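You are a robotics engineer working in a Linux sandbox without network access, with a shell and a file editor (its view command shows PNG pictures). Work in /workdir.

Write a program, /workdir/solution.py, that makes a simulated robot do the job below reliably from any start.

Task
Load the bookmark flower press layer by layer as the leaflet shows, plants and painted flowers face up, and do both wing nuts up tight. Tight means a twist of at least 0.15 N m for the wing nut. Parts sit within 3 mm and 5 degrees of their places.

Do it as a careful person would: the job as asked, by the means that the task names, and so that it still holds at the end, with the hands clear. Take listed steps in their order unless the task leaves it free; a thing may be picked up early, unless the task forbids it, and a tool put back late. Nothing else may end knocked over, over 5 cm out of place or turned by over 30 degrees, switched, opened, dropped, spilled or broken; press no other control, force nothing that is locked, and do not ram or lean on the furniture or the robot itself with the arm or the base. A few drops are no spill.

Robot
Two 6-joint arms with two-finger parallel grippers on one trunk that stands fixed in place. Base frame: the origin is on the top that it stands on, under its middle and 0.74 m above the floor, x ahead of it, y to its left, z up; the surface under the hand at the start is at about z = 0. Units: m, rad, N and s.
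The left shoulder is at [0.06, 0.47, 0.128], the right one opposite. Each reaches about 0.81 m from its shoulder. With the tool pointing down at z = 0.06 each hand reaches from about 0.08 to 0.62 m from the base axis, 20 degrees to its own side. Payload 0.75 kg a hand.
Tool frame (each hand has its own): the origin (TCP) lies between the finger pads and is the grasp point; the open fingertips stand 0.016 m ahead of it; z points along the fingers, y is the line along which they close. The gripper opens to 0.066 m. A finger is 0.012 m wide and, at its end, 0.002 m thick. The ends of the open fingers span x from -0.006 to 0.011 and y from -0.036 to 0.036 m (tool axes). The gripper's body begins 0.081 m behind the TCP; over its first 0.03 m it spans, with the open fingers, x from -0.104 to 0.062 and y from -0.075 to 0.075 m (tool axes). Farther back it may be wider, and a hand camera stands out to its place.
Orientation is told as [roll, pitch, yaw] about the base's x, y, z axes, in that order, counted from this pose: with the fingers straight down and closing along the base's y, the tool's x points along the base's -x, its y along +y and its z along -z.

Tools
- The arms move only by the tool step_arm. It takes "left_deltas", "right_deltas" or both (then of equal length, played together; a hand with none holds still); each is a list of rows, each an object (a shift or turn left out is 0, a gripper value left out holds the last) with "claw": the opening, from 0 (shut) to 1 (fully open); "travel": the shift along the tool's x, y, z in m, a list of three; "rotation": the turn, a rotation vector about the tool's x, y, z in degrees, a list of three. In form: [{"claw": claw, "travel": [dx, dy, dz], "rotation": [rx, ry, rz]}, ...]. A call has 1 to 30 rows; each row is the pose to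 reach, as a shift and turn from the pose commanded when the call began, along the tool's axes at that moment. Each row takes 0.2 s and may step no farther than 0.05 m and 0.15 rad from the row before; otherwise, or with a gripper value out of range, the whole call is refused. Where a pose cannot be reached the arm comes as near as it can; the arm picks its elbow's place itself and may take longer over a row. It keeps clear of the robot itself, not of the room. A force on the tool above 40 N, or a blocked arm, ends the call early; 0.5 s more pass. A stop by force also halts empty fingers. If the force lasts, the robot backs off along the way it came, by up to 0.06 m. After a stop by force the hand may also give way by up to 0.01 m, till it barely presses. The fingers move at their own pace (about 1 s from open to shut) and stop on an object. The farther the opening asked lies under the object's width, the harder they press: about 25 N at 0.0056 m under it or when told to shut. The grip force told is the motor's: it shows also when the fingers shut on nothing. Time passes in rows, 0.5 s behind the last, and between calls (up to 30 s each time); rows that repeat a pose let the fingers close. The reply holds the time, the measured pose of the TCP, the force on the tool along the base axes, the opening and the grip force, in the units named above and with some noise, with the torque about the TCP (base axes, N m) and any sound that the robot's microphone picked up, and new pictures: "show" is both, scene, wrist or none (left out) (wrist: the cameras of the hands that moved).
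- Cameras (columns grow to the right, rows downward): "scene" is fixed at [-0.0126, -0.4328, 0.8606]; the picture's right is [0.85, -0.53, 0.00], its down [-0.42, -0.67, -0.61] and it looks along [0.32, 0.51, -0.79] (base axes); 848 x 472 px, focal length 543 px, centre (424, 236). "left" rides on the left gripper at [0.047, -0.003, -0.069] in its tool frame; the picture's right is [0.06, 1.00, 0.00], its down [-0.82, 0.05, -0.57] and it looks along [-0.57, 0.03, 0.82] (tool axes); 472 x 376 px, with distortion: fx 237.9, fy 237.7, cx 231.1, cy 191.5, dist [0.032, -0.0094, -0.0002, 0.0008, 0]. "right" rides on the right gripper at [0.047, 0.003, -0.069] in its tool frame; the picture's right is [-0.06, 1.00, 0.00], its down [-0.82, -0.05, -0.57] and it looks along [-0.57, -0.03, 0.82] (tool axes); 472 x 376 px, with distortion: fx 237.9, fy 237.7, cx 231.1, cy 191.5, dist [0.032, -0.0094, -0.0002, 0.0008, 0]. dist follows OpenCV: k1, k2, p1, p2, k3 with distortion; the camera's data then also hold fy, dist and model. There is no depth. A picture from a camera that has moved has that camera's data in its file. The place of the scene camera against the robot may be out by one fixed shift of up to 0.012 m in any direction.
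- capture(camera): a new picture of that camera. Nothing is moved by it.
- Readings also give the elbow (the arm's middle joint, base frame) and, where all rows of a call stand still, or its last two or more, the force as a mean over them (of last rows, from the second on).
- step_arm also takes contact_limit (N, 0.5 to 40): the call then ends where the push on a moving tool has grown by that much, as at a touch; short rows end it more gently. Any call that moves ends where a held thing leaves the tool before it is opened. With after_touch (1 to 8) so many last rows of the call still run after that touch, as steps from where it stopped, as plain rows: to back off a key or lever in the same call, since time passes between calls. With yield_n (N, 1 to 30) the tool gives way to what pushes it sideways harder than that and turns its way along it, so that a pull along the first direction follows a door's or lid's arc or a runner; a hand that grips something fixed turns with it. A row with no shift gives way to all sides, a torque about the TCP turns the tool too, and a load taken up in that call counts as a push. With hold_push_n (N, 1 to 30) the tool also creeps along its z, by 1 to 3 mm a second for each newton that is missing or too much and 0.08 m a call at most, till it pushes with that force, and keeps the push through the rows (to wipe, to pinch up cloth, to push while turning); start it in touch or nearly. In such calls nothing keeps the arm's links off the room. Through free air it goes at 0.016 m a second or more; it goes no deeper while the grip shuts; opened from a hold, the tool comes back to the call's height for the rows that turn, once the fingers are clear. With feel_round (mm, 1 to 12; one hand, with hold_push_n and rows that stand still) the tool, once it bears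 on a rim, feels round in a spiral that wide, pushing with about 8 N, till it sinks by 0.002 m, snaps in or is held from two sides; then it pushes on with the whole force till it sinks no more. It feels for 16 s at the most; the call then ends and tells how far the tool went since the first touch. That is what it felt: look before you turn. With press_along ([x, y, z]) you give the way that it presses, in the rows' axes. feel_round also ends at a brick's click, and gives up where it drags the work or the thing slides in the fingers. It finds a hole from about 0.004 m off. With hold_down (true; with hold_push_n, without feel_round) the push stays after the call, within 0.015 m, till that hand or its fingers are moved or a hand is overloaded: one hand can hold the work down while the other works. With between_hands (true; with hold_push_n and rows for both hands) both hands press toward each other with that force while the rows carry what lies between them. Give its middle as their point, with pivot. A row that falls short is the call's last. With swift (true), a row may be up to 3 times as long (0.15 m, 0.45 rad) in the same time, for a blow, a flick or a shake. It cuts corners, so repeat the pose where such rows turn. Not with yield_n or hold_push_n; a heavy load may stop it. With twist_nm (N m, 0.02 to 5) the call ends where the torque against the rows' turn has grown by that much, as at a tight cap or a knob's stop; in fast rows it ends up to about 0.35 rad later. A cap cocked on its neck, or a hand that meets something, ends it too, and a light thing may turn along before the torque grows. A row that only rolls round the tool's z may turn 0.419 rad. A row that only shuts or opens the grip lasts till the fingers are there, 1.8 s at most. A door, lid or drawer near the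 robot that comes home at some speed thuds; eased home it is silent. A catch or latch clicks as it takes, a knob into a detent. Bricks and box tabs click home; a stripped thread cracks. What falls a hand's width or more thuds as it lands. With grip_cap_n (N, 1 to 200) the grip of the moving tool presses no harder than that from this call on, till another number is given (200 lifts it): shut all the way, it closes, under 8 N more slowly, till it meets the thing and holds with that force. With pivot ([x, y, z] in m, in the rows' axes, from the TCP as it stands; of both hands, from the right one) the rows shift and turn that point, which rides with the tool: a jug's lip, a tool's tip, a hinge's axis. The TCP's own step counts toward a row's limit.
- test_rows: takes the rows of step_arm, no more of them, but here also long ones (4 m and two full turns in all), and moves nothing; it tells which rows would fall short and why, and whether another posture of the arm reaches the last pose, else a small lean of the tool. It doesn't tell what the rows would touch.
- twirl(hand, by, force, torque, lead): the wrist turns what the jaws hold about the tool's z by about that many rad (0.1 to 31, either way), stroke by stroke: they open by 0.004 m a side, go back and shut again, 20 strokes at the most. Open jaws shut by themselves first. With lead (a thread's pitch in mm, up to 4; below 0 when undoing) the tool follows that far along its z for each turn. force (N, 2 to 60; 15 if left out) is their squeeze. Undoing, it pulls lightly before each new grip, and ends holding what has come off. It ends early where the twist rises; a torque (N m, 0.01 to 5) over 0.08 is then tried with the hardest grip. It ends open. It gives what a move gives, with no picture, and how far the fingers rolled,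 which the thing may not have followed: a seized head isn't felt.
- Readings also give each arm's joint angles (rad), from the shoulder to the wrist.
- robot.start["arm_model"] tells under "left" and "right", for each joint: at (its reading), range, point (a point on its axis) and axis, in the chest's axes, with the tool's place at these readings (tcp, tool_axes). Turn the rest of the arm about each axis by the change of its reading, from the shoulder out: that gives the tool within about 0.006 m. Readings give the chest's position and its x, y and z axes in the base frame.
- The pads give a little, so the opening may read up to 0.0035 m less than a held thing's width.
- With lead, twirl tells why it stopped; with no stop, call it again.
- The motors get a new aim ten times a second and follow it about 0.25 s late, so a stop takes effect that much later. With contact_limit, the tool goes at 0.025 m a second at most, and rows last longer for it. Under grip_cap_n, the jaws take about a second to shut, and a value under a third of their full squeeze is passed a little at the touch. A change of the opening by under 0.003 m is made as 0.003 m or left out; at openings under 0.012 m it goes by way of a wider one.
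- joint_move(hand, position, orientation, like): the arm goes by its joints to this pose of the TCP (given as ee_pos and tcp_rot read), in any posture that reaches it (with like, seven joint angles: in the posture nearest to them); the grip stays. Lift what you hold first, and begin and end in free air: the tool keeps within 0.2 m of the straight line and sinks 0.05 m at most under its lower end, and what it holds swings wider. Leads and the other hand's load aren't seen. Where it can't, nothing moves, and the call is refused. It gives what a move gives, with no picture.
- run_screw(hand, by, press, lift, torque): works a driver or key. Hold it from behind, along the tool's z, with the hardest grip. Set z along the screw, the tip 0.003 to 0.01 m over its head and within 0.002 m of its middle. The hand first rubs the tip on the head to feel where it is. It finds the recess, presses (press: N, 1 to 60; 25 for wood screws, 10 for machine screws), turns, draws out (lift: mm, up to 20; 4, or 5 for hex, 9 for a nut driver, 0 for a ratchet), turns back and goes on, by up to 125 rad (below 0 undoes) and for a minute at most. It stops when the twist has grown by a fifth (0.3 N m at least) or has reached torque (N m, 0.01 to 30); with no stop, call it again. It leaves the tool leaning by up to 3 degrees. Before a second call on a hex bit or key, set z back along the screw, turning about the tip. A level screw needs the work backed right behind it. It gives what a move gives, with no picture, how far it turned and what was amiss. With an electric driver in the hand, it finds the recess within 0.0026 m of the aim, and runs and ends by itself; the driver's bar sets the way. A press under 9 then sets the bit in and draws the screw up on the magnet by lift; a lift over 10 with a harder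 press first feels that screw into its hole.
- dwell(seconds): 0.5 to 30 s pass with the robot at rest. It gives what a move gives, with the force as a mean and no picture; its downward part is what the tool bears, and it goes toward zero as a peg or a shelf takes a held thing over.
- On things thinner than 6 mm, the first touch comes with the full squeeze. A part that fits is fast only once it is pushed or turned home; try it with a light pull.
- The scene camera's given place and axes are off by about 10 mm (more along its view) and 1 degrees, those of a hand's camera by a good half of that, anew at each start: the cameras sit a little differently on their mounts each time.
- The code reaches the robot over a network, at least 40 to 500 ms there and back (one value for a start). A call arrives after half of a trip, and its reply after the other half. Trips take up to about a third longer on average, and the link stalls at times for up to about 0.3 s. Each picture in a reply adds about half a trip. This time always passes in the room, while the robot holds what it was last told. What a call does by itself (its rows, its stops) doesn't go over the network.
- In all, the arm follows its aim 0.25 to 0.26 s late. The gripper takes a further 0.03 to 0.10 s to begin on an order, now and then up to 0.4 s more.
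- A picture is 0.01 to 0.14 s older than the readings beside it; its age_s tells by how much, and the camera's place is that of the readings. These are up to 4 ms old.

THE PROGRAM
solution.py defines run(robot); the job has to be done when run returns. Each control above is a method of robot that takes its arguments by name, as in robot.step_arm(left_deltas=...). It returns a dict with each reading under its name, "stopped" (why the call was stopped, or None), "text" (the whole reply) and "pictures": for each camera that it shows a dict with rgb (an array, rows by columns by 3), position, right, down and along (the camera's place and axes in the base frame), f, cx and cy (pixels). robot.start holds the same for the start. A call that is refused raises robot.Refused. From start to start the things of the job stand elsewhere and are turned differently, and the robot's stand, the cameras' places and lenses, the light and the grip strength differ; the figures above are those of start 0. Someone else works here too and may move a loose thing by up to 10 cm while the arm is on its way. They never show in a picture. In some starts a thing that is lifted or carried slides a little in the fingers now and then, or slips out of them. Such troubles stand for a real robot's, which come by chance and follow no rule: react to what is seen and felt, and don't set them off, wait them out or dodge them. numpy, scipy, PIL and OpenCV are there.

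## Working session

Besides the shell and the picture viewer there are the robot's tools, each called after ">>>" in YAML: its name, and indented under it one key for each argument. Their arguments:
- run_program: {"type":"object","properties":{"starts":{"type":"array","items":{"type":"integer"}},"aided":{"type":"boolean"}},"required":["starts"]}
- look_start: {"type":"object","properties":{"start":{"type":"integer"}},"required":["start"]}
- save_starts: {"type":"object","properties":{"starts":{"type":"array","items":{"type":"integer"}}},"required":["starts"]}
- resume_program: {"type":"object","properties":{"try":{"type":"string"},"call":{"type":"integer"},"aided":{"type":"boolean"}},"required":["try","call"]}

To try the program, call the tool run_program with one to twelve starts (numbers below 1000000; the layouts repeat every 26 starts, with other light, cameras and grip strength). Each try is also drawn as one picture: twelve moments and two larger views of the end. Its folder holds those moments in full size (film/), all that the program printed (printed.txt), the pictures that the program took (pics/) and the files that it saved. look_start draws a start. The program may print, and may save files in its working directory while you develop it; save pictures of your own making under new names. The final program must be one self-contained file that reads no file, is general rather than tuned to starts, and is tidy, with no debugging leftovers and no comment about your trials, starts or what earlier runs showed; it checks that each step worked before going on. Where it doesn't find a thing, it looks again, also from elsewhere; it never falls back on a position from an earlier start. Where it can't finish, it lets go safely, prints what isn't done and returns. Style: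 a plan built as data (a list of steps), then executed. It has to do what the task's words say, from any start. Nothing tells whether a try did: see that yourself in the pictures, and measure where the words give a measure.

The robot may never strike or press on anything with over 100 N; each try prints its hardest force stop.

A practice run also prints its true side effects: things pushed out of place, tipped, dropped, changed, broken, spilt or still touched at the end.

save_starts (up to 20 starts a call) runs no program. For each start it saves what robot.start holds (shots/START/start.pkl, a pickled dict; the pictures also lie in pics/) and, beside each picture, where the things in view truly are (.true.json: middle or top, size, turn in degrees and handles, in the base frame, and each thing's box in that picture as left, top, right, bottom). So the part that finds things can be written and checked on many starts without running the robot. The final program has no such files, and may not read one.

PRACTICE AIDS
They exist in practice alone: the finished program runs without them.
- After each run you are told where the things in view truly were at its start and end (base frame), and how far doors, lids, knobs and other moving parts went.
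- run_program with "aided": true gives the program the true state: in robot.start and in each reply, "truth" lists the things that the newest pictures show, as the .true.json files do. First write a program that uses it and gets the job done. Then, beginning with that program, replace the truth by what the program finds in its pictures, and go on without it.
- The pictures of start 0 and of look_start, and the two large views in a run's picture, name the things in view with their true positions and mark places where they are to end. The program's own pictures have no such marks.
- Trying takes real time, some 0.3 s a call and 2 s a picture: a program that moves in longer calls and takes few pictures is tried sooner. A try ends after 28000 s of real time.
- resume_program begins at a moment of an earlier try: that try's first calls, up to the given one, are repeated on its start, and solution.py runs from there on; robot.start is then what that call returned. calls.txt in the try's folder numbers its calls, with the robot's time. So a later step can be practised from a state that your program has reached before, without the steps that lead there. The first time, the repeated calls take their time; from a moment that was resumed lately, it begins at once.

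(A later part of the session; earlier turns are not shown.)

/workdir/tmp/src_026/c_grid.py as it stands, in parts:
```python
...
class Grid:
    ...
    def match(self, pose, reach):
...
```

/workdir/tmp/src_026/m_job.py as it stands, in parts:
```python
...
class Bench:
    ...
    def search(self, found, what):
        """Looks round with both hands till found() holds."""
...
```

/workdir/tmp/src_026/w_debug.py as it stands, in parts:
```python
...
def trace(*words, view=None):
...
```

>>> run_program:
  starts: [104,109,110,111,112,113,115,117,120,123,125,126]

```text
start 104: the program ran to its end; ended at 1242 s after 518 calls; force stops 0; side effects: none; picture: runs/027_start104/film.png
truly, at the start (base frame, m): corrugated card middle [0.275, 0.29, 0.019], turned -90.0 degrees; pansy sheet middle [0.37, -0.22, 0.019], turned -90.0 degrees; pink blotter middle [0.465, 0.29, 0.019], turned -90.0 degrees; corrugated card middle [0.465, -0.22, 0.019], turned -90.0 degrees; fern sheet middle [0.37, 0.29, 0.019], turned -90.0 degrees; pink blotter middle [0.275, -0.22, 0.019], turned -90.0 degrees; painted top board middle [0.47, 0.035, 0.014], turned -90.0 degrees; washer middle [0.26, 0.06, 0.018], turned -90.0 degrees; washer middle [0.26, 0.01, 0.018], turned -90.0 degrees; wing nut middle [0.28, 0.118, 0.015], turned -43.0 degrees; wing nut middle [0.139, -0.1, 0.007], turned -124.0 degrees; press base middle [0.36, 0.035, 0.038], turned -90.0 degrees; blue project board middle [0.375, 0.035, 0.009], turned -90.0 degrees; leaflet middle [0.635, 0.035, 0.133], turned -90.0 degrees
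truly, at the end (base frame, m): corrugated card middle [0.36, 0.036, 0.025], turned -90.0 degrees; pansy sheet middle [0.36, 0.036, 0.029], turned -91.0 degrees; corrugated card middle [0.359, 0.036, 0.037], turned -91.0 degrees; fern sheet middle [0.359, 0.035, 0.041], turned -90.0 degrees; pink blotter middle [0.36, 0.036, 0.033], turned -91.0 degrees; painted top board middle [0.361, 0.036, 0.053], turned -91.0 degrees; washer middle [0.362, 0.118, 0.059], turned -135.0 degrees; washer middle [0.359, -0.048, 0.059], turned -47.0 degrees; wing nut middle [0.359, -0.048, 0.069], turned 153.0 degrees; wing nut middle [0.361, 0.118, 0.069], turned 38.0 degrees; pink t-shirt middle [0.311, -0.507, 0.032], its own corners (two of the hem, then the upper outer ends) [[0.209, -0.534, 0.002], [0.298, -0.549, 0.001], [0.384, -0.579, 0.003], [0.273, -0.414, 0.001]], the middle of its top edge [0.407, -0.473, 0.009], 23% lying open; press base middle [0.36, 0.035, 0.038], turned -91.0 degrees; pencil pot middle [0.655, 0.52, 0.05], turned -90.0 degrees; blue project board middle [0.375, 0.035, 0.009], turned -90.0 degrees
The right wing nut is tight with 0.50 N m.
The left wing nut is tight with 0.57 N m.
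The press is loaded and both wing nuts are tight.

start 109: the program ran to its end; ended at 906 s after 460 calls; force stops 0; side effects: none; picture: runs/027_start109/film.png
truly, at the start (base frame, m): corrugated card middle [0.275, 0.24, 0.019], turned -90.0 degrees; pansy sheet middle [0.37, -0.27, 0.019], turned -90.0 degrees; pink blotter middle [0.465, 0.24, 0.019], turned -90.0 degrees; corrugated card middle [0.465, -0.27, 0.019], turned -90.0 degrees; fern sheet middle [0.37, 0.24, 0.019], turned -90.0 degrees; pink blotter middle [0.275, -0.27, 0.019], turned -90.0 degrees; painted top board middle [0.461, -0.003, 0.014], turned -73.0 degrees; washer middle [0.26, 0.01, 0.018], turned -90.0 degrees; washer middle [0.26, -0.04, 0.018], turned -90.0 degrees; wing nut middle [0.222, 0.06, 0.015], turned -39.0 degrees; wing nut middle [0.237, -0.148, 0.015], turned -8.0 degrees; press base middle [0.36, -0.015, 0.038], turned -90.0 degrees; blue project board middle [0.375, -0.015, 0.009], turned -90.0 degrees; leaflet middle [0.635, -0.015, 0.133], turned -90.0 degrees; coloured pencil middle [0.663, 0.447, 0.084], turned -70.0 degrees; pencil pot middle [0.655, 0.47, 0.05], turned -90.0 degrees
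truly, at the end (base frame, m): corrugated card middle [0.355, -0.015, 0.025], turned -94.0 degrees; pansy sheet middle [0.356, -0.014, 0.029], turned -94.0 degrees; corrugated card middle [0.357, -0.015, 0.037], turned -94.0 degrees; fern sheet middle [0.356, -0.016, 0.041], turned -94.0 degrees; pink blotter middle [0.356, -0.015, 0.033], turned -94.0 degrees; painted top board middle [0.357, -0.016, 0.053], turned -94.0 degrees; washer middle [0.362, 0.068, 0.059], turned -140.0 degrees; wing nut middle [0.35, -0.098, 0.069], turned -20.0 degrees; wing nut middle [0.362, 0.068, 0.069], turned -132.0 degrees; pink t-shirt middle [0.311, -0.557, 0.032], its own corners (two of the hem, then the upper outer ends) [[0.209, -0.584, 0.002], [0.298, -0.599, 0.001], [0.384, -0.629, 0.003], [0.273, -0.464, 0.001]], the middle of its top edge [0.407, -0.523, 0.009], 23% lying open; coloured pencil middle [0.631, 0.461, 0.09], turned -160.0 degrees; coloured pencil middle [0.663, 0.447, 0.084], turned -70.0 degrees; coloured pencil middle [0.648, 0.49, 0.073], turned 110.0 degrees; press base middle [0.356, -0.015, 0.038], turned -94.0 degrees; pencil pot middle [0.655, 0.47, 0.05], turned -90.0 degrees; blue project board middle [0.375, -0.015, 0.009], turned -90.0 degrees
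Trouble with the card: the left arm stopped: stopped in row 6 (left hand): the held thing left the tool; the commanded pose is now the measured one.
The right wing nut is tight with 0.37 N m.
The left wing nut is tight with 0.43 N m.
The press is loaded and both wing nuts are tight.

start 110: the program ran to its end; ended at 1057 s after 471 calls; force stops 0; side effects: none; picture: runs/027_start110/film.png
truly, at the start (base frame, m): corrugated card middle [0.275, 0.24, 0.019], turned -90.0 degrees; pansy sheet middle [0.37, -0.27, 0.019], turned -90.0 degrees; pink blotter middle [0.465, 0.24, 0.019], turned -90.0 degrees; corrugated card middle [0.465, -0.27, 0.019], turned -90.0 degrees; fern sheet middle [0.37, 0.24, 0.019], turned -90.0 degrees; pink blotter middle [0.275, -0.27, 0.019], turned -90.0 degrees; painted top board middle [0.47, -0.015, 0.014], turned -90.0 degrees; washer middle [0.26, 0.01, 0.018], turned -90.0 degrees; washer middle [0.26, -0.04, 0.018], turned -90.0 degrees; wing nut middle [0.225, 0.086, 0.015], turned 177.0 degrees; wing nut middle [0.165, -0.134, 0.007], turned 46.0 degrees; press base middle [0.36, -0.015, 0.038], turned -90.0 degrees; blue project board middle [0.375, -0.015, 0.009], turned -90.0 degrees; leaflet middle [0.635, -0.015, 0.133], turned -90.0 degrees; coloured pencil middle [0.631, 0.461, 0.09], turned -160.0 degrees; coloured pencil middle [0.663, 0.447, 0.084], turned -70.0 degrees
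truly, at the end (base frame, m): corrugated card middle [0.362, -0.018, 0.025], turned -92.0 degrees; pansy sheet middle [0.364, -0.019, 0.029], turned -92.0 degrees; pink blotter middle [0.364, -0.017, 0.045], turned -92.0 degrees; corrugated card middle [0.363, -0.019, 0.037], turned -92.0 degrees; fern sheet middle [0.363, -0.019, 0.041], turned -92.0 degrees; pink blotter middle [0.363, -0.018, 0.033], turned -92.0 degrees; painted top board middle [0.363, -0.018, 0.053], turned -92.0 degrees; wing nut middle [0.496, 0.105, 0.013], turned -168.0 degrees; wing nut middle [0.36, -0.101, 0.069], turned -37.0 degrees; pink t-shirt middle [0.311, -0.557, 0.032], its own corners (two of the hem, then the upper outer ends) [[0.209, -0.584, 0.002], [0.298, -0.599, 0.001], [0.384, -0.629, 0.003], [0.273, -0.464, 0.001]], the middle of its top edge [0.407, -0.523, 0.009], 23% lying open; coloured pencil middle [0.631, 0.461, 0.09], turned -160.0 degrees; coloured pencil middle [0.663, 0.447, 0.084], turned -70.0 degrees; coloured pencil middle [0.648, 0.49, 0.073], turned 110.0 degrees; press base middle [0.363, -0.018, 0.038], turned -92.0 degrees; pencil pot middle [0.655, 0.47, 0.05], turned -90.0 degrees; blue project board middle [0.375, -0.015, 0.009], turned -90.0 degrees
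The right wing nut is tight with 0.63 N m.
Trouble with the wing nut: the left arm stopped: stopped in row 5 (left hand): the held thing left the tool; the commanded pose is now the measured one.
Trouble with the wing nut: the left arm cannot reach [0.109 0.112 0.108].
Trouble with the wing nut: the left arm cannot reach [0.109 0.112 0.108].
Trouble with the wing nut: the left arm cannot reach [0.109 0.112 0.108].
Trouble with the wing nut: the left arm cannot reach [0.11  0.112 0.108].
Trouble with the wing nut: the left arm cannot reach [0.11  0.112 0.108].
Trouble with the wing nut: the left arm cannot reach [0.109 0.112 0.108].
Trouble with the wing nut: the left arm cannot reach [0.109 0.112 0.108].
Trouble with the wing nut: the left arm cannot reach [0.11  0.112 0.108].
Trouble with the wing nut: the left arm cannot reach [0.109 0.112 0.108].
Stopped: the wing nut did not go into its place. Not done:
- fasten the wing nut on the left bolt

start 111: the program ran to its end; ended at 983 s after 466 calls; force stops 0; side effects: none; picture: runs/027_start111/film.png
truly, at the start (base frame, m): corrugated card middle [0.275, 0.24, 0.019], turned -90.0 degrees; pansy sheet middle [0.37, -0.27, 0.019], turned -90.0 degrees; pink blotter middle [0.465, 0.24, 0.019], turned -90.0 degrees; corrugated card middle [0.465, -0.27, 0.019], turned -90.0 degrees; fern sheet middle [0.37, 0.24, 0.019], turned -90.0 degrees; pink blotter middle [0.275, -0.27, 0.019], turned -90.0 degrees; painted top board middle [0.443, 0.013, 0.014], turned 88.0 degrees; washer middle [0.26, 0.01, 0.018], turned -90.0 degrees; washer middle [0.26, -0.04, 0.018], turned -90.0 degrees; wing nut middle [0.225, 0.075, 0.015], turned 16.0 degrees; wing nut middle [0.249, -0.145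, 0.015], turned -153.0 degrees; press base middle [0.36, -0.015, 0.038], turned -90.0 degrees; blue project board middle [0.375, -0.015, 0.009], turned -90.0 degrees; leaflet middle [0.635, -0.015, 0.133], turned -90.0 degrees
truly, at the end (base frame, m): corrugated card middle [0.36, -0.017, 0.025], turned -92.0 degrees; corrugated card middle [0.36, -0.017, 0.037], turned -92.0 degrees; pink blotter middle [0.36, -0.017, 0.033], turned -92.0 degrees; painted top board middle [0.36, -0.017, 0.053], turned 88.0 degrees; washer middle [0.363, 0.067, 0.059], turned -158.0 degrees; washer middle [0.358, -0.099, 0.059], turned -47.0 degrees; wing nut middle [0.362, 0.067, 0.069], turned -179.0 degrees; wing nut middle [0.357, -0.099, 0.069], turned 132.0 degrees; pink t-shirt middle [0.311, -0.557, 0.032], its own corners (two of the hem, then the upper outer ends) [[0.209, -0.584, 0.002], [0.298, -0.599, 0.001], [0.384, -0.629, 0.003], [0.273, -0.464, 0.001]], the middle of its top edge [0.407, -0.523, 0.009], 23% lying open; press base middle [0.36, -0.016, 0.038], turned -92.0 degrees; pencil pot middle [0.655, 0.47, 0.05], turned -90.0 degrees; blue project board middle [0.375, -0.015, 0.009], turned -90.0 degrees
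Trouble with the pansy sheet: the right arm stopped: stopped in row 6 (right hand): the held thing left the tool; the commanded pose is now the measured one.
The right wing nut is tight with 0.45 N m.
The left wing nut is tight with 0.48 N m.
The press is loaded and both wing nuts are tight.

start 112: the program ran to its end; ended at 1330 s after 593 calls; force stops 0; side effects: none; picture: runs/027_start112/film.png
truly, at the start (base frame, m): corrugated card middle [0.275, 0.24, 0.019], turned -90.0 degrees; pansy sheet middle [0.37, -0.27, 0.019], turned -90.0 degrees; pink blotter middle [0.465, 0.24, 0.019], turned -90.0 degrees; corrugated card middle [0.465, -0.27, 0.019], turned -90.0 degrees; fern sheet middle [0.37, 0.24, 0.019], turned -90.0 degrees; pink blotter middle [0.275, -0.27, 0.019], turned -90.0 degrees; painted top board middle [0.486, 0.004, 0.014], turned 92.0 degrees; washer middle [0.26, 0.01, 0.018], turned -90.0 degrees; washer middle [0.26, -0.04, 0.018], turned -90.0 degrees; wing nut middle [0.129, 0.147, 0.007], turned 3.0 degrees; wing nut middle [0.158, -0.125, 0.007], turned 58.0 degrees; press base middle [0.36, -0.015, 0.038], turned -90.0 degrees; blue project board middle [0.375, -0.015, 0.009], turned -90.0 degrees; leaflet middle [0.635, -0.015, 0.133], turned -90.0 degrees; coloured pencil middle [0.663, 0.447, 0.084], turned -70.0 degrees; pencil pot middle [0.655, 0.47, 0.05], turned -90.0 degrees
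truly, at the end (base frame, m): corrugated card middle [0.356, -0.012, 0.025], turned -91.0 degrees; pansy sheet middle [0.356, -0.013, 0.029], turned -91.0 degrees; corrugated card middle [0.356, -0.012, 0.037], turned -91.0 degrees; fern sheet middle [0.355, -0.013, 0.041], turned -91.0 degrees; pink blotter middle [0.355, -0.013, 0.033], turned -91.0 degrees; painted top board middle [0.355, -0.012, 0.053], turned 89.0 degrees; washer middle [0.357, 0.07, 0.059], turned -138.0 degrees; washer middle [0.354, -0.096, 0.059], turned -45.0 degrees; wing nut middle [0.356, 0.07, 0.069], turned 166.0 degrees; wing nut middle [0.354, -0.096, 0.069], turned -57.0 degrees; pink t-shirt middle [0.311, -0.557, 0.032], its own corners (two of the hem, then the upper outer ends) [[0.209, -0.584, 0.002], [0.298, -0.599, 0.001], [0.384, -0.629, 0.003], [0.273, -0.464, 0.001]], the middle of its top edge [0.407, -0.523, 0.009], 23% lying open; press base middle [0.355, -0.013, 0.038], turned -91.0 degrees; pencil pot middle [0.655, 0.47, 0.05], turned -90.0 degrees; blue project board middle [0.375, -0.015, 0.009], turned -90.0 degrees
Trouble with the card: the right arm stopped: stopped in row 6 (right hand): the held thing left the tool; the commanded pose is now the measured one.
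Trouble with the wing nut: the wing nut has tipped in the fingers.
The right wing nut is tight with 0.45 N m.
The left wing nut is tight with 0.36 N m.
The press is loaded and both wing nuts are tight.

start 113: the program ran to its end; ended at 1017 s after 543 calls; force stops 0; side effects: none; picture: runs/027_start113/film.png
truly, at the start (base frame, m): corrugated card middle [0.275, 0.24, 0.019], turned -90.0 degrees; pansy sheet middle [0.37, -0.27, 0.019], turned -90.0 degrees; pink blotter middle [0.465, 0.24, 0.019], turned -90.0 degrees; corrugated card middle [0.465, -0.27, 0.019], turned -90.0 degrees; fern sheet middle [0.37, 0.24, 0.019], turned -90.0 degrees; pink blotter middle [0.275, -0.27, 0.019], turned -90.0 degrees; painted top board middle [0.47, -0.015, 0.014], turned -90.0 degrees; washer middle [0.26, 0.01, 0.018], turned -90.0 degrees; washer middle [0.26, -0.04, 0.018], turned -90.0 degrees; wing nut middle [0.203, 0.048, 0.009], turned 80.0 degrees; wing nut middle [0.141, -0.143, 0.007], turned 48.0 degrees; press base middle [0.36, -0.015, 0.038], turned -90.0 degrees; blue project board middle [0.375, -0.015, 0.009], turned -90.0 degrees; leaflet middle [0.635, -0.015, 0.133], turned -90.0 degrees
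truly, at the end (base frame, m): corrugated card middle [0.358, -0.016, 0.025], turned -93.0 degrees; corrugated card middle [0.36, -0.017, 0.037], turned -93.0 degrees; fern sheet middle [0.358, -0.016, 0.041], turned -92.0 degrees; pink blotter middle [0.359, -0.018, 0.033], turned -92.0 degrees; painted top board middle [0.359, -0.017, 0.053], turned -93.0 degrees; washer middle [0.363, 0.067, 0.059], turned -137.0 degrees; washer middle [0.355, -0.099, 0.059], turned -63.0 degrees; wing nut middle [0.362, 0.066, 0.069], turned 142.0 degrees; wing nut middle [0.355, -0.099, 0.069], turned -31.0 degrees; pink t-shirt middle [0.311, -0.557, 0.032], its own corners (two of the hem, then the upper outer ends) [[0.209, -0.584, 0.002], [0.298, -0.599, 0.001], [0.384, -0.629, 0.003], [0.273, -0.464, 0.001]], the middle of its top edge [0.407, -0.523, 0.009], 23% lying open; coloured pencil middle [0.631, 0.461, 0.09], turned -160.0 degrees; coloured pencil middle [0.663, 0.447, 0.084], turned -70.0 degrees; press base middle [0.359, -0.017, 0.038], turned -93.0 degrees; pencil pot middle [0.655, 0.47, 0.05], turned -90.0 degrees; blue project board middle [0.375, -0.015, 0.009], turned -90.0 degrees; coloured pencil middle [0.677, 0.478, 0.078], turned 20.0 degrees
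Trouble with the top board: the right arm stopped: stopped in row 6 (right hand): the held thing left the tool; the commanded pose is now the measured one.
Trouble with the top board: the right arm stopped: stopped in row 6 (right hand): the held thing left the tool; the commanded pose is now the measured one.
Trouble with the washer: the holes do not go over the bolts.
The right wing nut is tight with 0.47 N m.
The left wing nut is tight with 0.37 N m.
The press is loaded and both wing nuts are tight.

start 115: the program ran to its end; ended at 1173 s after 618 calls; force stops 0; side effects: none; picture: runs/027_start115/film.png
truly, at the start (base frame, m): corrugated card middle [0.275, 0.24, 0.019], turned -90.0 degrees; pansy sheet middle [0.37, -0.27, 0.019], turned -90.0 degrees; pink blotter middle [0.465, 0.24, 0.019], turned -90.0 degrees; corrugated card middle [0.465, -0.27, 0.019], turned -90.0 degrees; fern sheet middle [0.37, 0.24, 0.019], turned -90.0 degrees; pink blotter middle [0.275, -0.27, 0.019], turned -90.0 degrees; painted top board middle [0.47, -0.015, 0.014], turned -90.0 degrees; washer middle [0.26, 0.01, 0.018], turned -90.0 degrees; washer middle [0.26, -0.04, 0.018], turned -90.0 degrees; wing nut middle [0.201, 0.046, 0.007], turned -88.0 degrees; wing nut middle [0.217, -0.217, 0.015], turned -62.0 degrees; press base middle [0.36, -0.015, 0.038], turned -90.0 degrees; blue project board middle [0.375, -0.015, 0.009], turned -90.0 degrees; leaflet middle [0.635, -0.015, 0.133], turned -90.0 degrees; coloured pencil middle [0.631, 0.461, 0.09], turned -160.0 degrees; coloured pencil middle [0.663, 0.447, 0.084], turned -70.0 degrees
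truly, at the end (base frame, m): corrugated card middle [0.362, -0.012, 0.025], turned -92.0 degrees; pansy sheet middle [0.361, -0.013, 0.029], turned -92.0 degrees; pink blotter middle [0.361, -0.013, 0.045], turned -91.0 degrees; corrugated card middle [0.362, -0.012, 0.037], turned -92.0 degrees; fern sheet middle [0.362, -0.013, 0.041], turned -92.0 degrees; pink blotter middle [0.362, -0.013, 0.033], turned -92.0 degrees; painted top board middle [0.362, -0.013, 0.053], turned -92.0 degrees; washer middle [0.365, 0.07, 0.059], turned -138.0 degrees; washer middle [0.359, -0.096, 0.059], turned -48.0 degrees; wing nut middle [0.364, 0.07, 0.069], turned 174.0 degrees; wing nut middle [0.358, -0.096, 0.069], turned 142.0 degrees; pink t-shirt middle [0.311, -0.557, 0.032], its own corners (two of the hem, then the upper outer ends) [[0.209, -0.584, 0.002], [0.298, -0.599, 0.001], [0.384, -0.629, 0.003], [0.273, -0.464, 0.001]], the middle of its top edge [0.407, -0.523, 0.009], 23% lying open; coloured pencil middle [0.631, 0.461, 0.09], turned -160.0 degrees; coloured pencil middle [0.663, 0.447, 0.084], turned -70.0 degrees; press base middle [0.361, -0.013, 0.038], turned -92.0 degrees; pencil pot middle [0.655, 0.47, 0.05], turned -90.0 degrees
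Trouble with the wing nut: the right arm stopped: stopped in row 2 (right hand): the held thing left the tool; the commanded pose is now the measured one.
Trouble with the wing nut: the right arm stopped: stopped in row 1 (right hand): the held thing left the tool; the commanded pose is now the measured one.
The right wing nut is tight with 0.40 N m.
The left wing nut is tight with 0.47 N m.
The press is loaded and both wing nuts are tight.

start 117: the program ran to its end; ended at 1296 s after 641 calls; force stops 0; side effects: none; picture: runs/027_start117/film.png
truly, at the start (base frame, m): corrugated card middle [0.275, 0.24, 0.019], turned -90.0 degrees; pansy sheet middle [0.37, -0.27, 0.019], turned -90.0 degrees; pink blotter middle [0.465, 0.24, 0.019], turned -90.0 degrees; corrugated card middle [0.465, -0.27, 0.019], turned -90.0 degrees; fern sheet middle [0.37, 0.24, 0.019], turned -90.0 degrees; pink blotter middle [0.275, -0.27, 0.019], turned -90.0 degrees; painted top board middle [0.467, -0.056, 0.014], turned 98.0 degrees; washer middle [0.26, 0.01, 0.018], turned -90.0 degrees; washer middle [0.26, -0.04, 0.018], turned -90.0 degrees; wing nut middle [0.275, 0.11, 0.015], turned 16.0 degrees; wing nut middle [0.266, -0.125, 0.015], turned 165.0 degrees; press base middle [0.36, -0.015, 0.038], turned -90.0 degrees; blue project board middle [0.375, -0.015, 0.009], turned -90.0 degrees; coloured pencil middle [0.631, 0.461, 0.09], turned -160.0 degrees; leaflet middle [0.635, -0.015, 0.133], turned -90.0 degrees; coloured pencil middle [0.663, 0.447, 0.084], turned -70.0 degrees
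truly, at the end (base frame, m): corrugated card middle [0.365, -0.012, 0.025], turned -90.0 degrees; pansy sheet middle [0.365, -0.012, 0.029], turned -90.0 degrees; corrugated card middle [0.365, -0.012, 0.037], turned -90.0 degrees; fern sheet middle [0.365, -0.012, 0.041], turned -90.0 degrees; pink blotter middle [0.364, -0.012, 0.033], turned -90.0 degrees; painted top board middle [0.365, -0.012, 0.053], turned 90.0 degrees; washer middle [0.365, 0.071, 0.059], turned -135.0 degrees; washer middle [0.364, -0.096, 0.059], turned -43.0 degrees; wing nut middle [0.365, 0.071, 0.069], turned -48.0 degrees; wing nut middle [0.364, -0.095, 0.069], turned -75.0 degrees; pink t-shirt middle [0.311, -0.557, 0.032], its own corners (two of the hem, then the upper outer ends) [[0.209, -0.584, 0.002], [0.298, -0.599, 0.001], [0.384, -0.629, 0.003], [0.273, -0.464, 0.001]], the middle of its top edge [0.407, -0.523, 0.009], 23% lying open; coloured pencil middle [0.631, 0.461, 0.09], turned -160.0 degrees; coloured pencil middle [0.663, 0.447, 0.084], turned -70.0 degrees; press base middle [0.364, -0.012, 0.038], turned -90.0 degrees; pencil pot middle [0.655, 0.47, 0.05], turned -90.0 degrees; blue project board middle [0.375, -0.015, 0.009], turned -90.0 degrees
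Trouble with the wing nut: the right arm stopped: stopped in row 6 (right hand): the held thing left the tool; the commanded pose is now the measured one.
The right wing nut is tight with 0.39 N m.
Trouble with the wing nut: the fingers did not close on the part.
Trouble with the wing nut: the wing nut has tipped in the fingers.
The left wing nut is tight with 0.40 N m.
The press is loaded and both wing nuts are tight.

start 120: the program ran to its end; ended at 1124 s after 540 calls; force stops 0; side effects: none; picture: runs/027_start120/film.png
truly, at the start (base frame, m): corrugated card middle [0.275, 0.24, 0.019], turned -90.0 degrees; pansy sheet middle [0.37, -0.27, 0.019], turned -90.0 degrees; pink blotter middle [0.465, 0.24, 0.019], turned -90.0 degrees; corrugated card middle [0.465, -0.27, 0.019], turned -90.0 degrees; fern sheet middle [0.37, 0.24, 0.019], turned -90.0 degrees; pink blotter middle [0.275, -0.27, 0.019], turned -90.0 degrees; painted top board middle [0.47, -0.015, 0.014], turned -90.0 degrees; washer middle [0.26, 0.01, 0.018], turned -90.0 degrees; washer middle [0.26, -0.04, 0.018], turned -90.0 degrees; wing nut middle [0.198, 0.073, 0.007], turned -123.0 degrees; wing nut middle [0.309, -0.145, 0.015], turned -169.0 degrees; press base middle [0.36, -0.015, 0.038], turned -90.0 degrees; blue project board middle [0.375, -0.015, 0.009], turned -90.0 degrees; leaflet middle [0.635, -0.015, 0.133], turned -90.0 degrees
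truly, at the end (base frame, m): corrugated card middle [0.356, -0.018, 0.025], turned -92.0 degrees; pansy sheet middle [0.356, -0.018, 0.029], turned -92.0 degrees; pink blotter middle [0.355, -0.019, 0.045], turned -92.0 degrees; corrugated card middle [0.355, -0.018, 0.037], turned -92.0 degrees; fern sheet middle [0.355, -0.018, 0.041], turned -92.0 degrees; pink blotter middle [0.356, -0.017, 0.033], turned -92.0 degrees; painted top board middle [0.356, -0.017, 0.053], turned -92.0 degrees; washer middle [0.359, 0.064, 0.059], turned -135.0 degrees; washer middle [0.352, -0.101, 0.059], turned -48.0 degrees; wing nut middle [0.359, 0.065, 0.069], turned -141.0 degrees; wing nut middle [0.352, -0.101, 0.069], turned 160.0 degrees; pink t-shirt middle [0.311, -0.557, 0.032], its own corners (two of the hem, then the upper outer ends) [[0.21, -0.584, 0.002], [0.298, -0.598, 0.001], [0.384, -0.629, 0.003], [0.273, -0.463, 0.001]], the middle of its top edge [0.407, -0.523, 0.009], 23% lying open; coloured pencil middle [0.631, 0.461, 0.09], turned -160.0 degrees; coloured pencil middle [0.663, 0.447, 0.084], turned -70.0 degrees; coloured pencil middle [0.647, 0.491, 0.073], turned 110.0 degrees; press base middle [0.356, -0.018, 0.038], turned -92.0 degrees
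Trouble with the wing nut: the right arm stopped: stopped in row 1 (right hand): the held thing left the tool; the commanded pose is now the measured one.
The right wing nut is tight with 0.61 N m.
The left wing nut is tight with 0.42 N m.
The press is loaded and both wing nuts are tight.

start 123: the program ran to its end; ended at 1197 s after 518 calls; force stops 0; side effects: none; picture: runs/027_start123/film.png
truly, at the start (base frame, m): corrugated card middle [0.275, 0.34, 0.019], turned -90.0 degrees; pansy sheet middle [0.37, -0.17, 0.019], turned -90.0 degrees; pink blotter middle [0.465, 0.34, 0.019], turned -90.0 degrees; corrugated card middle [0.465, -0.17, 0.019], turned -90.0 degrees; fern sheet middle [0.37, 0.34, 0.019], turned -90.0 degrees; pink blotter middle [0.275, -0.17, 0.019], turned -90.0 degrees; painted top board middle [0.47, 0.085, 0.014], turned -90.0 degrees; washer middle [0.26, 0.11, 0.018], turned -90.0 degrees; washer middle [0.26, 0.06, 0.018], turned -90.0 degrees; wing nut middle [0.236, 0.214, 0.015], turned -54.0 degrees; wing nut middle [0.077, 0.07, 0.007], turned 103.0 degrees; pink t-shirt middle [0.311, -0.457, 0.032], its own corners (two of the hem, then the upper outer ends) [[0.209, -0.484, 0.002], [0.298, -0.499, 0.001], [0.384, -0.529, 0.003], [0.273, -0.364, 0.001]], the middle of its top edge [0.407, -0.423, 0.009], 23% lying open; coloured pencil middle [0.631, 0.561, 0.09], turned -160.0 degrees; coloured pencil middle [0.663, 0.547, 0.084], turned -70.0 degrees; coloured pencil middle [0.648, 0.59, 0.073], turned 110.0 degrees; pencil pot middle [0.655, 0.57, 0.05], turned -90.0 degrees
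truly, at the end (base frame, m): corrugated card middle [0.36, 0.087, 0.025], turned -91.0 degrees; pansy sheet middle [0.36, 0.087, 0.029], turned -91.0 degrees; pink blotter middle [0.359, 0.088, 0.033], turned -91.0 degrees; corrugated card middle [0.36, 0.087, 0.037], turned -91.0 degrees; fern sheet middle [0.36, 0.087, 0.041], turned -91.0 degrees; painted top board middle [0.361, 0.088, 0.053], turned -91.0 degrees; washer middle [0.361, 0.171, 0.059], turned -139.0 degrees; wing nut middle [0.359, 0.005, 0.069], turned -23.0 degrees; wing nut middle [0.361, 0.171, 0.069], turned 21.0 degrees; pink t-shirt middle [0.311, -0.457, 0.032], its own corners (two of the hem, then the upper outer ends) [[0.209, -0.484, 0.002], [0.298, -0.499, 0.001], [0.384, -0.529, 0.003], [0.273, -0.364, 0.001]], the middle of its top edge [0.407, -0.423, 0.009], 23% lying open; coloured pencil middle [0.631, 0.561, 0.09], turned -160.0 degrees; coloured pencil middle [0.663, 0.547, 0.084], turned -70.0 degrees; press base middle [0.36, 0.088, 0.038], turned -91.0 degrees; blue project board middle [0.375, 0.085, 0.009], turned -90.0 degrees; pencil pot middle [0.655, 0.57, 0.05], turned -90.0 degrees; coloured pencil middle [0.677, 0.578, 0.078], turned 20.0 degrees
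Trouble with the card: the right arm stopped: stopped in row 5 (right hand): the held thing left the tool; the commanded pose is now the measured one.
The right wing nut is tight with 0.82 N m.
The left wing nut is tight with 0.52 N m.
The press is loaded and both wing nuts are tight.

start 125: the program ran to its end; ended at 856 s after 470 calls; force stops 0; side effects: none; picture: runs/027_start125/film.png
truly, at the start (base frame, m): corrugated card middle [0.275, 0.24, 0.019], turned -90.0 degrees; pansy sheet middle [0.37, -0.27, 0.019], turned -90.0 degrees; pink blotter middle [0.465, 0.24, 0.019], turned -90.0 degrees; corrugated card middle [0.465, -0.27, 0.019], turned -90.0 degrees; fern sheet middle [0.37, 0.24, 0.019], turned -90.0 degrees; pink blotter middle [0.275, -0.27, 0.019], turned -90.0 degrees; painted top board middle [0.458, -0.056, 0.014], turned -85.0 degrees; washer middle [0.26, 0.01, 0.018], turned -90.0 degrees; washer middle [0.26, -0.04, 0.018], turned -90.0 degrees; wing nut middle [0.205, 0.016, 0.009], turned 132.0 degrees; wing nut middle [0.202, -0.157, 0.009], turned 83.0 degrees; press base middle [0.36, -0.015, 0.038], turned -90.0 degrees; blue project board middle [0.375, -0.015, 0.009], turned -90.0 degrees; leaflet middle [0.635, -0.015, 0.133], turned -90.0 degrees
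truly, at the end (base frame, m): corrugated card middle [0.345, -0.016, 0.025], turned -84.0 degrees; pansy sheet middle [0.345, -0.016, 0.029], turned -84.0 degrees; pink blotter middle [0.346, -0.017, 0.045], turned -84.0 degrees; corrugated card middle [0.346, -0.016, 0.037], turned -84.0 degrees; fern sheet middle [0.346, -0.017, 0.041], turned -84.0 degrees; pink blotter middle [0.345, -0.016, 0.033], turned -84.0 degrees; painted top board middle [0.346, -0.017, 0.053], turned -84.0 degrees; washer middle [0.338, 0.067, 0.059], turned -139.0 degrees; washer middle [0.354, -0.098, 0.059], turned -27.0 degrees; wing nut middle [0.337, 0.066, 0.069], turned 140.0 degrees; wing nut middle [0.354, -0.099, 0.069], turned 100.0 degrees; pink t-shirt middle [0.311, -0.557, 0.032], its own corners (two of the hem, then the upper outer ends) [[0.209, -0.584, 0.002], [0.298, -0.599, 0.001], [0.384, -0.629, 0.003], [0.273, -0.464, 0.001]], the middle of its top edge [0.407, -0.523, 0.009], 23% lying open; coloured pencil middle [0.631, 0.461, 0.09], turned -160.0 degrees; coloured pencil middle [0.663, 0.447, 0.084], turned -70.0 degrees; coloured pencil middle [0.648, 0.49, 0.073], turned 110.0 degrees; press base middle [0.346, -0.016, 0.038], turned -84.0 degrees
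Trouble with the wing nut: the right arm stopped: stopped in row 2 (right hand): the held thing left the tool; the commanded pose is now the measured one.
The right wing nut is tight with 0.40 N m.
Trouble with the wing nut: the wing nut has tipped in the fingers.
Trouble with the wing nut: the left arm stopped: stopped in row 8 (left hand): the held thing left the tool; the commanded pose is now the measured one.
The left wing nut is tight with 0.36 N m.
The press is loaded and both wing nuts are tight.

start 126: the program ran to its end; ended at 1564 s after 623 calls; force stops 0; side effects: none; picture: runs/027_start126/film.png
truly, at the start (base frame, m): corrugated card middle [0.275, 0.34, 0.019], turned -90.0 degrees; pansy sheet middle [0.37, -0.17, 0.019], turned -90.0 degrees; pink blotter middle [0.465, 0.34, 0.019], turned -90.0 degrees; corrugated card middle [0.465, -0.17, 0.019], turned -90.0 degrees; fern sheet middle [0.37, 0.34, 0.019], turned -90.0 degrees; pink blotter middle [0.275, -0.17, 0.019], turned -90.0 degrees; painted top board middle [0.479, 0.126, 0.014], turned 82.0 degrees; washer middle [0.26, 0.11, 0.018], turned -90.0 degrees; washer middle [0.26, 0.06, 0.018], turned -90.0 degrees; wing nut middle [0.273, 0.162, 0.015], turned 149.0 degrees; wing nut middle [0.26, -0.039, 0.015], turned 165.0 degrees; pink t-shirt middle [0.311, -0.457, 0.032], its own corners (two of the hem, then the upper outer ends) [[0.209, -0.484, 0.002], [0.298, -0.499, 0.001], [0.384, -0.529, 0.003], [0.273, -0.364, 0.001]], the middle of its top edge [0.407, -0.423, 0.009], 23% lying open; coloured pencil middle [0.631, 0.561, 0.09], turned -160.0 degrees; coloured pencil middle [0.663, 0.547, 0.084], turned -70.0 degrees; coloured pencil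 middle [0.648, 0.59, 0.073], turned 110.0 degrees; coloured pencil middle [0.677, 0.578, 0.078], turned 20.0 degrees
truly, at the end (base frame, m): corrugated card middle [0.364, 0.088, 0.025], turned -89.0 degrees; pansy sheet middle [0.365, 0.087, 0.029], turned -88.0 degrees; pink blotter middle [0.366, 0.086, 0.033], turned -89.0 degrees; corrugated card middle [0.365, 0.086, 0.037], turned -88.0 degrees; fern sheet middle [0.365, 0.087, 0.041], turned -88.0 degrees; painted top board middle [0.364, 0.086, 0.053], turned 91.0 degrees; washer middle [0.363, 0.17, 0.06], turned -130.0 degrees; washer middle [0.366, 0.004, 0.059], turned -45.0 degrees; wing nut middle [0.454, 0.034, 0.015], turned 180.0 degrees; wing nut middle [0.367, 0.004, 0.069], turned 138.0 degrees; pink t-shirt middle [0.311, -0.457, 0.032], its own corners (two of the hem, then the upper outer ends) [[0.209, -0.484, 0.002], [0.298, -0.499, 0.001], [0.384, -0.529, 0.003], [0.273, -0.364, 0.001]], the middle of its top edge [0.407, -0.423, 0.009], 23% lying open; coloured pencil middle [0.631, 0.561, 0.09], turned -160.0 degrees; coloured pencil middle [0.663, 0.547, 0.084], turned -70.0 degrees; coloured pencil middle [0.648, 0.59, 0.073], turned 110.0 degrees; press base middle [0.365, 0.087, 0.038], turned -89.0 degrees; pencil pot middle [0.655, 0.57, 0.05], turned -90.0 degrees
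The right wing nut is tight with 0.39 N m.
Trouble with the wing nut: the wing nut is not to be made out.
Trouble with the wing nut: the wing nut is not to be made out.
Trouble with the wing nut: the wing nut is not to be made out.
Trouble with the wing nut: the wing nut is not to be made out.
Trouble with the wing nut: the wing nut is not to be made out.
Trouble with the wing nut: the wing nut is not to be made out.
Trouble with the wing nut: the wing nut is not to be made out.
Trouble with the wing nut: the wing nut is not to be made out.
Trouble with the wing nut: the wing nut is not to be made out.
Trouble with the wing nut: the wing nut is not to be made out.
Stopped: the wing nut did not go into its place. Not done:
- fasten the wing nut on the left bolt
```

```bash
cd /workdir && cat > seg.py <<'E'
import sys,re,glob
d=glob.glob('/workdir/runs/'+sys.argv[1])[0]; a,b=int(sys.argv[2]),int(sys.argv[3]); skip=sys.argv[4].split(',') if len(sys.argv)>4 else []
last=''
for l in open(d+'/trace.txt'):
    l=l.rstrip(); m=re.match(r'c(\d+) ',l)
    if not m or not a<=int(m.group(1))<=b: continue
    m=re.search(r' (v\d+) look',l)
    if m: last+=m.group(1)+' '; continue
    if any(k in l for k in ['TRUTH','STATE','NOTE']+skip): continue
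    print(re.sub(r' +',' ',l)[:170]+(' <'+last if last else '')); last=''
E
grep -n "STEP\|TROUBLE" runs/027_start110/trace.txt | tail -12 | cut -c1-120; grep -n "STEP\|TROUBLE" runs/027_start126/trace.txt | tail -12| cut -c1-120
```

```text
251:c217 t371 === STEP ('fasten', 'wing nut', -1)
387:c340 t0 === STEP ('fasten', 'wing nut', 1)
422:c370 t720 TROUBLE the left arm stopped: stopped in row 5 (left hand): the held thing left the tool; the commanded po
432:c382 t752 TROUBLE the left arm cannot reach [0.109 0.112 0.108] 
442:c392 t784 TROUBLE the left arm cannot reach [0.109 0.112 0.108] 
456:c404 t829 TROUBLE the left arm cannot reach [0.109 0.112 0.108] 
466:c414 t862 TROUBLE the left arm cannot reach [0.11  0.112 0.108] 
476:c424 t895 TROUBLE the left arm cannot reach [0.11  0.112 0.108] 
486:c434 t928 TROUBLE the left arm cannot reach [0.109 0.112 0.108] 
500:c446 t978 TROUBLE the left arm cannot reach [0.109 0.112 0.108] 
510:c456 t1012 TROUBLE the left arm cannot reach [0.11  0.112 0.108] 
520:c466 t1045 TROUBLE the left arm cannot reach [0.109 0.112 0.108] 
248:c232 t376 === STEP ('fasten', 'wing nut', -1)
437:c423 t0 === STEP ('fasten', 'wing nut', 1)
452:c433 t819 TROUBLE the wing nut is not to be made out 
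483:c451 t891 TROUBLE the wing nut is not to be made out 
518:c472 t975 TROUBLE the wing nut is not to be made out 
555:c496 t1074 TROUBLE the wing nut is not to be made out 
586:c515 t1148 TROUBLE the wing nut is not to be made out 
619:c535 t1234 TROUBLE the wing nut is not to be made out 
652:c554 t1304 TROUBLE the wing nut is not to be made out 
689:c578 t1401 TROUBLE the wing nut is not to be made out 
720:c597 t1475 TROUBLE the wing nut is not to be made out 
755:c618 t1552 TROUBLE the wing nut is not to be made out 
```

```bash
cd /workdir && python seg.py 027_start110 340 383 settle; echo; python seg.py 027_start126 232 300 settle,held | head -50; python seg.py 027_start126 423 452 settle
```

```text
c340 t0 press [-11.6 -2.7] 0.96 [-12. -3.] 88.34 0.98 ['0.98', '0.98', '0.96'] <v124 
c340 t0 === STEP ('fasten', 'wing nut', 1)
c345 t655 noted [('wing nut', [-149.0, 92.0, 12.0])] <v125 v126 
c345 t655 noted [('wing nut', [-149.0, 92.0, 14.0])]
c345 t655 nut [-148.8 92.1 14.4] axis [ 0.1 1. -0. ] wings [ 1. -0.1 -0.3] 0.89
c345 t655 plan 0.96 1.5707963267948966 pinch 0.03
c346 t662 take nut left lean 0 moved [-0.2 -0. 0. -0.8 -2.8 -0.8] grip [ 3. -0. 11.] 0.14999999999999988 <v127 
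c350 t669 gripped 0.0319 off [ 0.4 1.5 -0.7 7.4 -1.4 -4.2]
c351 t671 held [ 0.2 0.2 -0.3 -0.4 42.5 10.3] 0.97 <v128 
c351 t671 set down (0.07, 0.11) axis [-0. 1. 0.] wings [ 1. 0. -0.3] 1.5707963267948966 0.0065549416608361895
c352 t676 held [-0.3 0. 0.6 -1.9 36.2 -5.1] 0.90 <v129 
c359 t686 noted [('wing nut', [69.0, 101.0, 11.0])] <v130 
c361 t694 noted [('wing nut', [69.0, 102.0, 12.0])] <v131 v132 
c361 t694 noted [('wing nut', [68.0, 102.0, 13.0])]
c361 t694 nut [ 68.9 102.2 15. ] axis [ 0. 1. -0.] wings [ 1. -0. -0.3] 0.78
c361 t694 plan 0.71 0 pinch 0.01
c363 t706 take nut left lean 38 moved [ 0.2 0. -0. -0.5 2. 8.8] grip [ 0.9 0. 12.3] 0.22499999999999995 <v133 
c368 t714 gripped 0.0319 off [ 0.3 0.6 -0. 6.8 -5.9 0.5]
c369 t716 held [ 0.1 -0.2 0.8 -7.1 1.9 9.3] 0.72 <v134 
c369 t716 set down (-0.11, 0.125) axis [0.1 0.1 1. ] wings [ 1. -0.3 -0. ] 0 0.6857006345695227
c370 t720 TROUBLE the left arm stopped: stopped in row 5 (left hand): the held thing left the tool; the commanded pose is now the measured one
c377 t734 press [-11.6 -3. ] 1.00 [-12. -3.4] 88.35 1.00 ['1.00', '1.00', '1.00'] <v135 
c377 t734 noted []
c380 t744 on bolt [-21.7 74.1 65.2] off [-12.1 -5.5 -1. ] 69 ['0.07', '0.09', '0.09'] <v136 v137 
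c381 t747 noted [('wing nut', [127.0, 125.0, 7.0]), ('wing nut', [-4.0, -17.0, 63.0])] <v138 
c382 t752 TROUBLE the left arm cannot reach [0.109 0.112 0.108] <v139 

c232 t376 in place? [ 0.502 -0.051 -0. ] 0.90 True <v75 
c232 t376 press [-16.1 1.9] 0.96 [-15.9 0.5] 89.54 1.00 ['1.00', '1.00', '1.00']
c232 t376 === STEP ('fasten', 'wing nut', -1)
c233 t379 noted [('wing nut', [-106.0, 66.0, 8.0]), ('wing nut', [-118.0, -137.0, 10.0])] <v76 
c235 t388 noted [('wing nut', [-115.0, -132.0, 12.0])] <v77 v78 
c235 t388 noted [('wing nut', [-115.0, -132.0, 14.0])]
c235 t388 nut [-115.3 -132.2 14. ] axis [0.3 1. 0. ] wings [ 0.9 -0.3 -0.3] 0.88
c235 t388 plan 0.95 1.5707963267948966 pinch 0.00
c236 t398 take nut left lean 0 moved [-0.2 -0.6 -0.2 6.3 4.4 6.8] grip [ 3. 0. 11.] 0.14999999999999988 <v79 
c240 t404 gripped 0.032 off [ 0.7 -0.4 1.3 2.8 4.8 -1.1]
c241 t406 set down (-0.11, 0.125) axis [0.499 0.867 0. ] wings [ 0.828 -0.476 -0.296] 1.5707963267948966 0.02610713318556117 <v80 
c248 t420 noted [('wing nut', [-114.0, 118.0, 10.0])] <v81 v82 
c250 t428 noted [('wing nut', [-105.0, 69.0, 13.0]), ('wing nut', [-114.0, 121.0, 11.0])] <v83 v84 
c250 t428 noted [('wing nut', [-104.0, 69.0, 13.0])]
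c250 t428 nut [-104.5 68.9 13.8] axis [ 0.514 0.857 -0.016] wings [ 0.828 -0.501 -0.253] 0.89
c250 t428 plan 0.95 1.5707963267948966 pinch 0.01
c251 t436 take nut left lean 0 moved [-0.4 -0.4 -0.3 4.7 4.7 6.9] grip [ 3. 0. 11.] 0.14999999999999988 <v85 
c255 t442 gripped 0.032 off [-0.9 -0. -0.2 -4.6 7.5 5. ]
c256 t444 set down (0.07, 0.11) axis [-0. 1. 0.] wings [ 1. 0. -0.3] 1.5707963267948966 0.053915572560444505 <v86 
c263 t458 noted [('wing nut', [68.0, 106.0, 16.0])] <v87 v88 
c265 t465 noted [('wing nut', [68.0, 106.0, 15.0])] <v89 v90 
c265 t465 noted [('wing nut', [68.0, 105.0, 14.0])]
c265 t465 nut [ 67.8 106.1 16.8] axis [ 0.086 0.896 -0.436] wings [-1. 0.1 -0. ] 0.88
c265 t465 plan 0.81 -1.5707963267948966 pinch 0.04
c266 t475 take nut left lean 30 moved [-0. 0.3 -0.2 -2. 2. 0.5] grip [-0. -0. 13.5] 0.0 <v91 
c275 t486 gripped 0.0323 off [ -0.5 -1. 1. 31.7 -12.8 10.6]
c276 t487 set down (0.08, -0.05) axis [0. 1. 0.] wings [-1. 0. -0.3] -1.5707963267948966 0.006521985689965338 <v92 
c281 t499 noted [('wing nut', [81.0, -57.0, 7.0])] <v93 v94 
c284 t513 noted [('wing nut', [-114.0, 119.0, 13.0])] <v95 v96 
c284 t513 noted [('wing nut', [-114.0, 118.0, 11.0])]
c284 t513 nut [-113.5 119. 14.8] axis [ 0.495 0.866 -0.074] wings [-0.823 0.494 0.281] 0.79
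c284 t513 plan 0.78 0 pinch 0.01
c286 t525 take nut left lean 38 moved [ 0.1 0. 0.1 0.1 -2.8 4.6] grip [ 0.9 0. 12.3] 0.22499999999999995 <v97 
c291 t532 gripped 0.032 off [ 0.8 1.2 0.7 8.3 0.6 -8.4]
c292 t534 set down (-0.11, -0.08) axis [0.2 0. 1. ] wings [-0.2 1. 0. ] 0 0.7780735849950622 <v98 
c298 t550 noted [('wing nut', [-111.0, -79.0, 8.0])] <v99 v100 
c300 t557 noted [('wing nut', [-110.0, -79.0, 8.0]), ('wing nut', [85.0, -59.0, 15.0])] <v101 v102 
c300 t557 noted [('wing nut', [-110.0, -79.0, 8.0])]
c300 t557 nut [-110.2 -79.1 7.9] axis [-0. -0. 1.] wings [-0.2 1. 0. ] 0.93
c423 t0 press [-10.7 1.4] 0.98 [-10.7 1.4] 90.85 0.98 ['0.98', '0.98'] <v139 
c423 t0 === STEP ('fasten', 'wing nut', 1)
c427 t805 noted [('wing nut', [80.0, -62.0, 12.0])] <v140 
c428 t807 noted [('wing nut', [80.0, -62.0, 11.0])] <v141 
c429 t810 noted [('wing nut', [80.0, -57.0, 17.0])] <v142 
c430 t812 noted [('wing nut', [80.0, -62.0, 12.0])] <v143 
c431 t815 noted [('wing nut', [80.0, -63.0, 11.0])] <v144 
c432 t817 noted [('wing nut', [81.0, -60.0, 15.0])] <v145 
c433 t819 noted [('wing nut', [77.0, -58.0, 15.0])] <v146 
c433 t819 TROUBLE the wing nut is not to be made out
c436 t825 press [-10.8 1. ] 1.00 [-10.8 1.3] 90.89 1.00 ['1.00', '1.00', '1.00'] <v147 
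c436 t825 noted [('wing nut', [82.0, -54.0, 18.0]), ('wing nut', [-23.0, 20.0, 63.0])]
c438 t834 on bolt [ 1.9 88.6 68.2] off [14. 4.4 2. ] -7 ['0.05', '0.13', '0.14'] <v148 v149 
c440 t840 noted [('wing nut', [80.0, -59.0, 16.0])] <v150 v151 
c440 t840 noted [('wing nut', [78.0, -63.0, 14.0])]
c441 t845 noted [('wing nut', [78.0, -62.0, 13.0]), ('wing nut', [-22.0, 15.0, 55.0]), ('wing nut', [-19.0, -18.0, 56.0])] <v152 
c443 t853 noted [] <v153 v154 
c443 t853 noted []
c446 t867 noted [('wing nut', [79.0, -59.0, 16.0])] <v155 v156 
c446 t867 noted []
c447 t876 noted [('wing nut', [81.0, -59.0, 16.0]), ('wing nut', [-22.0, 15.0, 55.0]), ('wing nut', [-19.0, -18.0, 56.0])] <v157 
c449 t885 noted [] <v158 v159 
c449 t885 noted [('wing nut', [83.0, -61.0, 11.0])]
c451 t891 noted [('wing nut', [81.0, -60.0, 12.0])] <v160 v161 
c451 t891 noted [('wing nut', [82.0, -60.0, 15.0])]
c451 t891 TROUBLE the wing nut is not to be made out
```

```bash
cd /workdir && cat > nutstat.py <<'E'
import sys,re,glob
for d in sorted(sum((glob.glob('/workdir/runs/'+a+'_start*') for a in sys.argv[1:]),[])):
    out=[];cur=None
    for l in open(d+'/trace.txt'):
        l=re.sub(r' +',' ',l.rstrip()).replace('[ ','[')
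        w=l.split(' ',2)
        if len(w)<3: continue
        t=w[2]
        if t.startswith("=== STEP ('fasten"): out.append('|')
        elif t.startswith('nut ['):
            p=[float(x) for x in re.search(r'nut \[(.*?)\]',t).group(1).split()]; ax=[float(x) for x in re.search(r'axis \[(.*?)\]',t).group(1).split()]
            pos='(%.0f,%.0f,%.0f h%.0f z%.1f)'%(*p,__import__('math').degrees(__import__('math').atan2(ax[1],ax[0])),ax[2]); plan='final'
        elif t.startswith('plan'): plan={'None':'pinch','0':'up'}.get(t.split()[2],'side')
        elif t.startswith('take nut'): out.append('%s %s %s%s'%(pos,plan,t.split()[2][0],t.split()[4]))
        elif t.startswith('TROUBLE') and out: out.append('!!'+w[0]+' '+('slip r'+t.split('row ')[1].split()[0] if 'left the tool' in t else t[8:40]))
    s=[]
    for o in out:
        if not s or not (o.startswith('!!') and s[-1].split(' ',1)[-1]==o.split(' ',1)[-1]): s.append(o)
    print(d.split('/')[-1][:3],d.split('start')[-1],' '.join(s))
E
python nutstat.py 027
```

```text
027 104 | (-88,88,14 h-133 z-0.0) up l38 (-135,-99,8 h180 z1.0) final r0 | (-230,-139,7 h146 z0.0) side r0 (-108,-80,17 h155 z-0.5) side r30 (-107,-84,17 h144 z-0.5) side r30 (-106,-80,17 h155 z-0.5) side r-30 (-106,-80,17 h154 z-0.5) side r-15 (-105,-85,15 h149 z-0.0) up r-46 (-76,12,8 h-0 z1.0) final l0
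027 109 | (-134,-124,15 h-96 z-0.1) pinch r0 (-146,80,14 h-129 z0.0) up l38 (-94,-140,8 h-0 z1.0) final r0 | (-226,-43,-0 h180 z1.0) final l0
027 110 | (-216,-113,7 h-44 z-0.0) up r38 (-112,-80,8 h0 z1.0) final r0 | (-149,92,14 h84 z-0.0) side l0 (69,102,15 h90 z-0.0) up l38 !!c370 slip r5 !!c382 the left arm cannot reach [0.109 !!c414 the left arm cannot reach [0.11  !!c434 the left arm cannot reach [0.109 !!c456 the left arm cannot reach [0.11  !!c466 the left arm cannot reach [0.109
027 111 | (-121,-136,14 h117 z-0.0) up r38 (-109,-126,8 h-180 z1.0) final r0 | (-150,98,14 h-73 z0.0) up r38 (-110,79,8 h-180 z1.0) final l0
027 112 | (-224,-105,6 h-32 z0.0) up r38 (-110,-80,8 h180 z1.0) final r0 !!c324 the wing nut has tipped in the f (-114,-81,13 h54 z-0.4) pinch r0 (-117,-89,15 h0 z-1.0) pinch r0 (-112,-82,8 h180 z1.0) final r0 | (-246,171,7 h-90 z-0.0) up l38 (70,112,8 h180 z1.0) final l0
027 113 | (-240,-122,7 h-42 z-0.0) up r38 (-111,-78,7 h-180 z1.0) final r0 | (-172,64,-0 h-180 z1.0) final l0
027 115 | (-166,61,7 h-180 z-0.0) side r0 (-150,-200,15 h-152 z-0.0) side r0 (-72,-136,15 h180 z-0.0) up r38 (-78,-136,8 h0 z1.0) final r0 !!c353 slip r2 !!c389 slip r1 | (-110,-83,17 h176 z-0.5) side r-30 (-104,79,15 h-180 z-0.0) up l38 (-109,124,8 h180 z1.0) final l0
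027 117 | (-109,-118,14 h73 z0.0) side r0 (-111,-128,16 h86 z-0.5) side r30 !!c255 slip r6 (-112,-126,16 h85 z-0.5) side r30 (-108,-128,17 h95 z-0.5) side r30 (-113,-130,16 h86 z-0.5) side r0 (-112,-128,16 h84 z-0.5) side r15 (-111,-128,16 h85 z-0.5) side r-15 (-111,-128,16 h86 z-0.5) side r0 (-112,-128,17 h85 z-0.5) side l-38 (-106,-88,16 h148 z-0.1) up r38 (-110,-125,8 h-180 z1.0) final r0 | (-104,132,14 h-73 z0.0) side l0 !!c494 the fingers did not close on the (-105,140,8 h180 z1.0) final l0 !!c536 the wing nut has tipped in the f (-102,137,8 h180 z1.0) final l0
027 120 | (-63,-137,14 h101 z0.0) side r15 (-111,-135,14 h90 z-0.0) up r38 (69,-113,8 h-180 z1.0) final r0 !!c356 slip r1 | (-170,84,7 h146 z-0.0) side l-15 (-132,100,18 h153 z-0.5) side l-15 (-129,96,15 h149 z-0.1) up l-46 (-108,127,8 h180 z1.0) final l0
027 123 | (-131,132,14 h-144 z-0.0) up l-46 (-75,-70,8 h0 z1.0) pinch r0 (-109,-80,7 h180 z1.0) final r0 | (-306,-17,6 h11 z0.0) up l38 (-110,-80,8 h180 z1.0) final l0
027 125 | (-173,-142,0 h0 z1.0) final r0 !!c288 slip r2 | (-170,30,0 h180 z1.0) final l0 !!c380 the wing nut has tipped in the f !!c381 slip r8
027 126 | (-115,-132,14 h73 z0.0) side l0 (-104,69,14 h59 z-0.0) side l0 (68,106,17 h85 z-0.4) side l30 (-114,119,15 h60 z-0.1) up l38 (-110,-79,8 h-180 z1.0) final r0 | !!c433 the wing nut is not to be made o
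```

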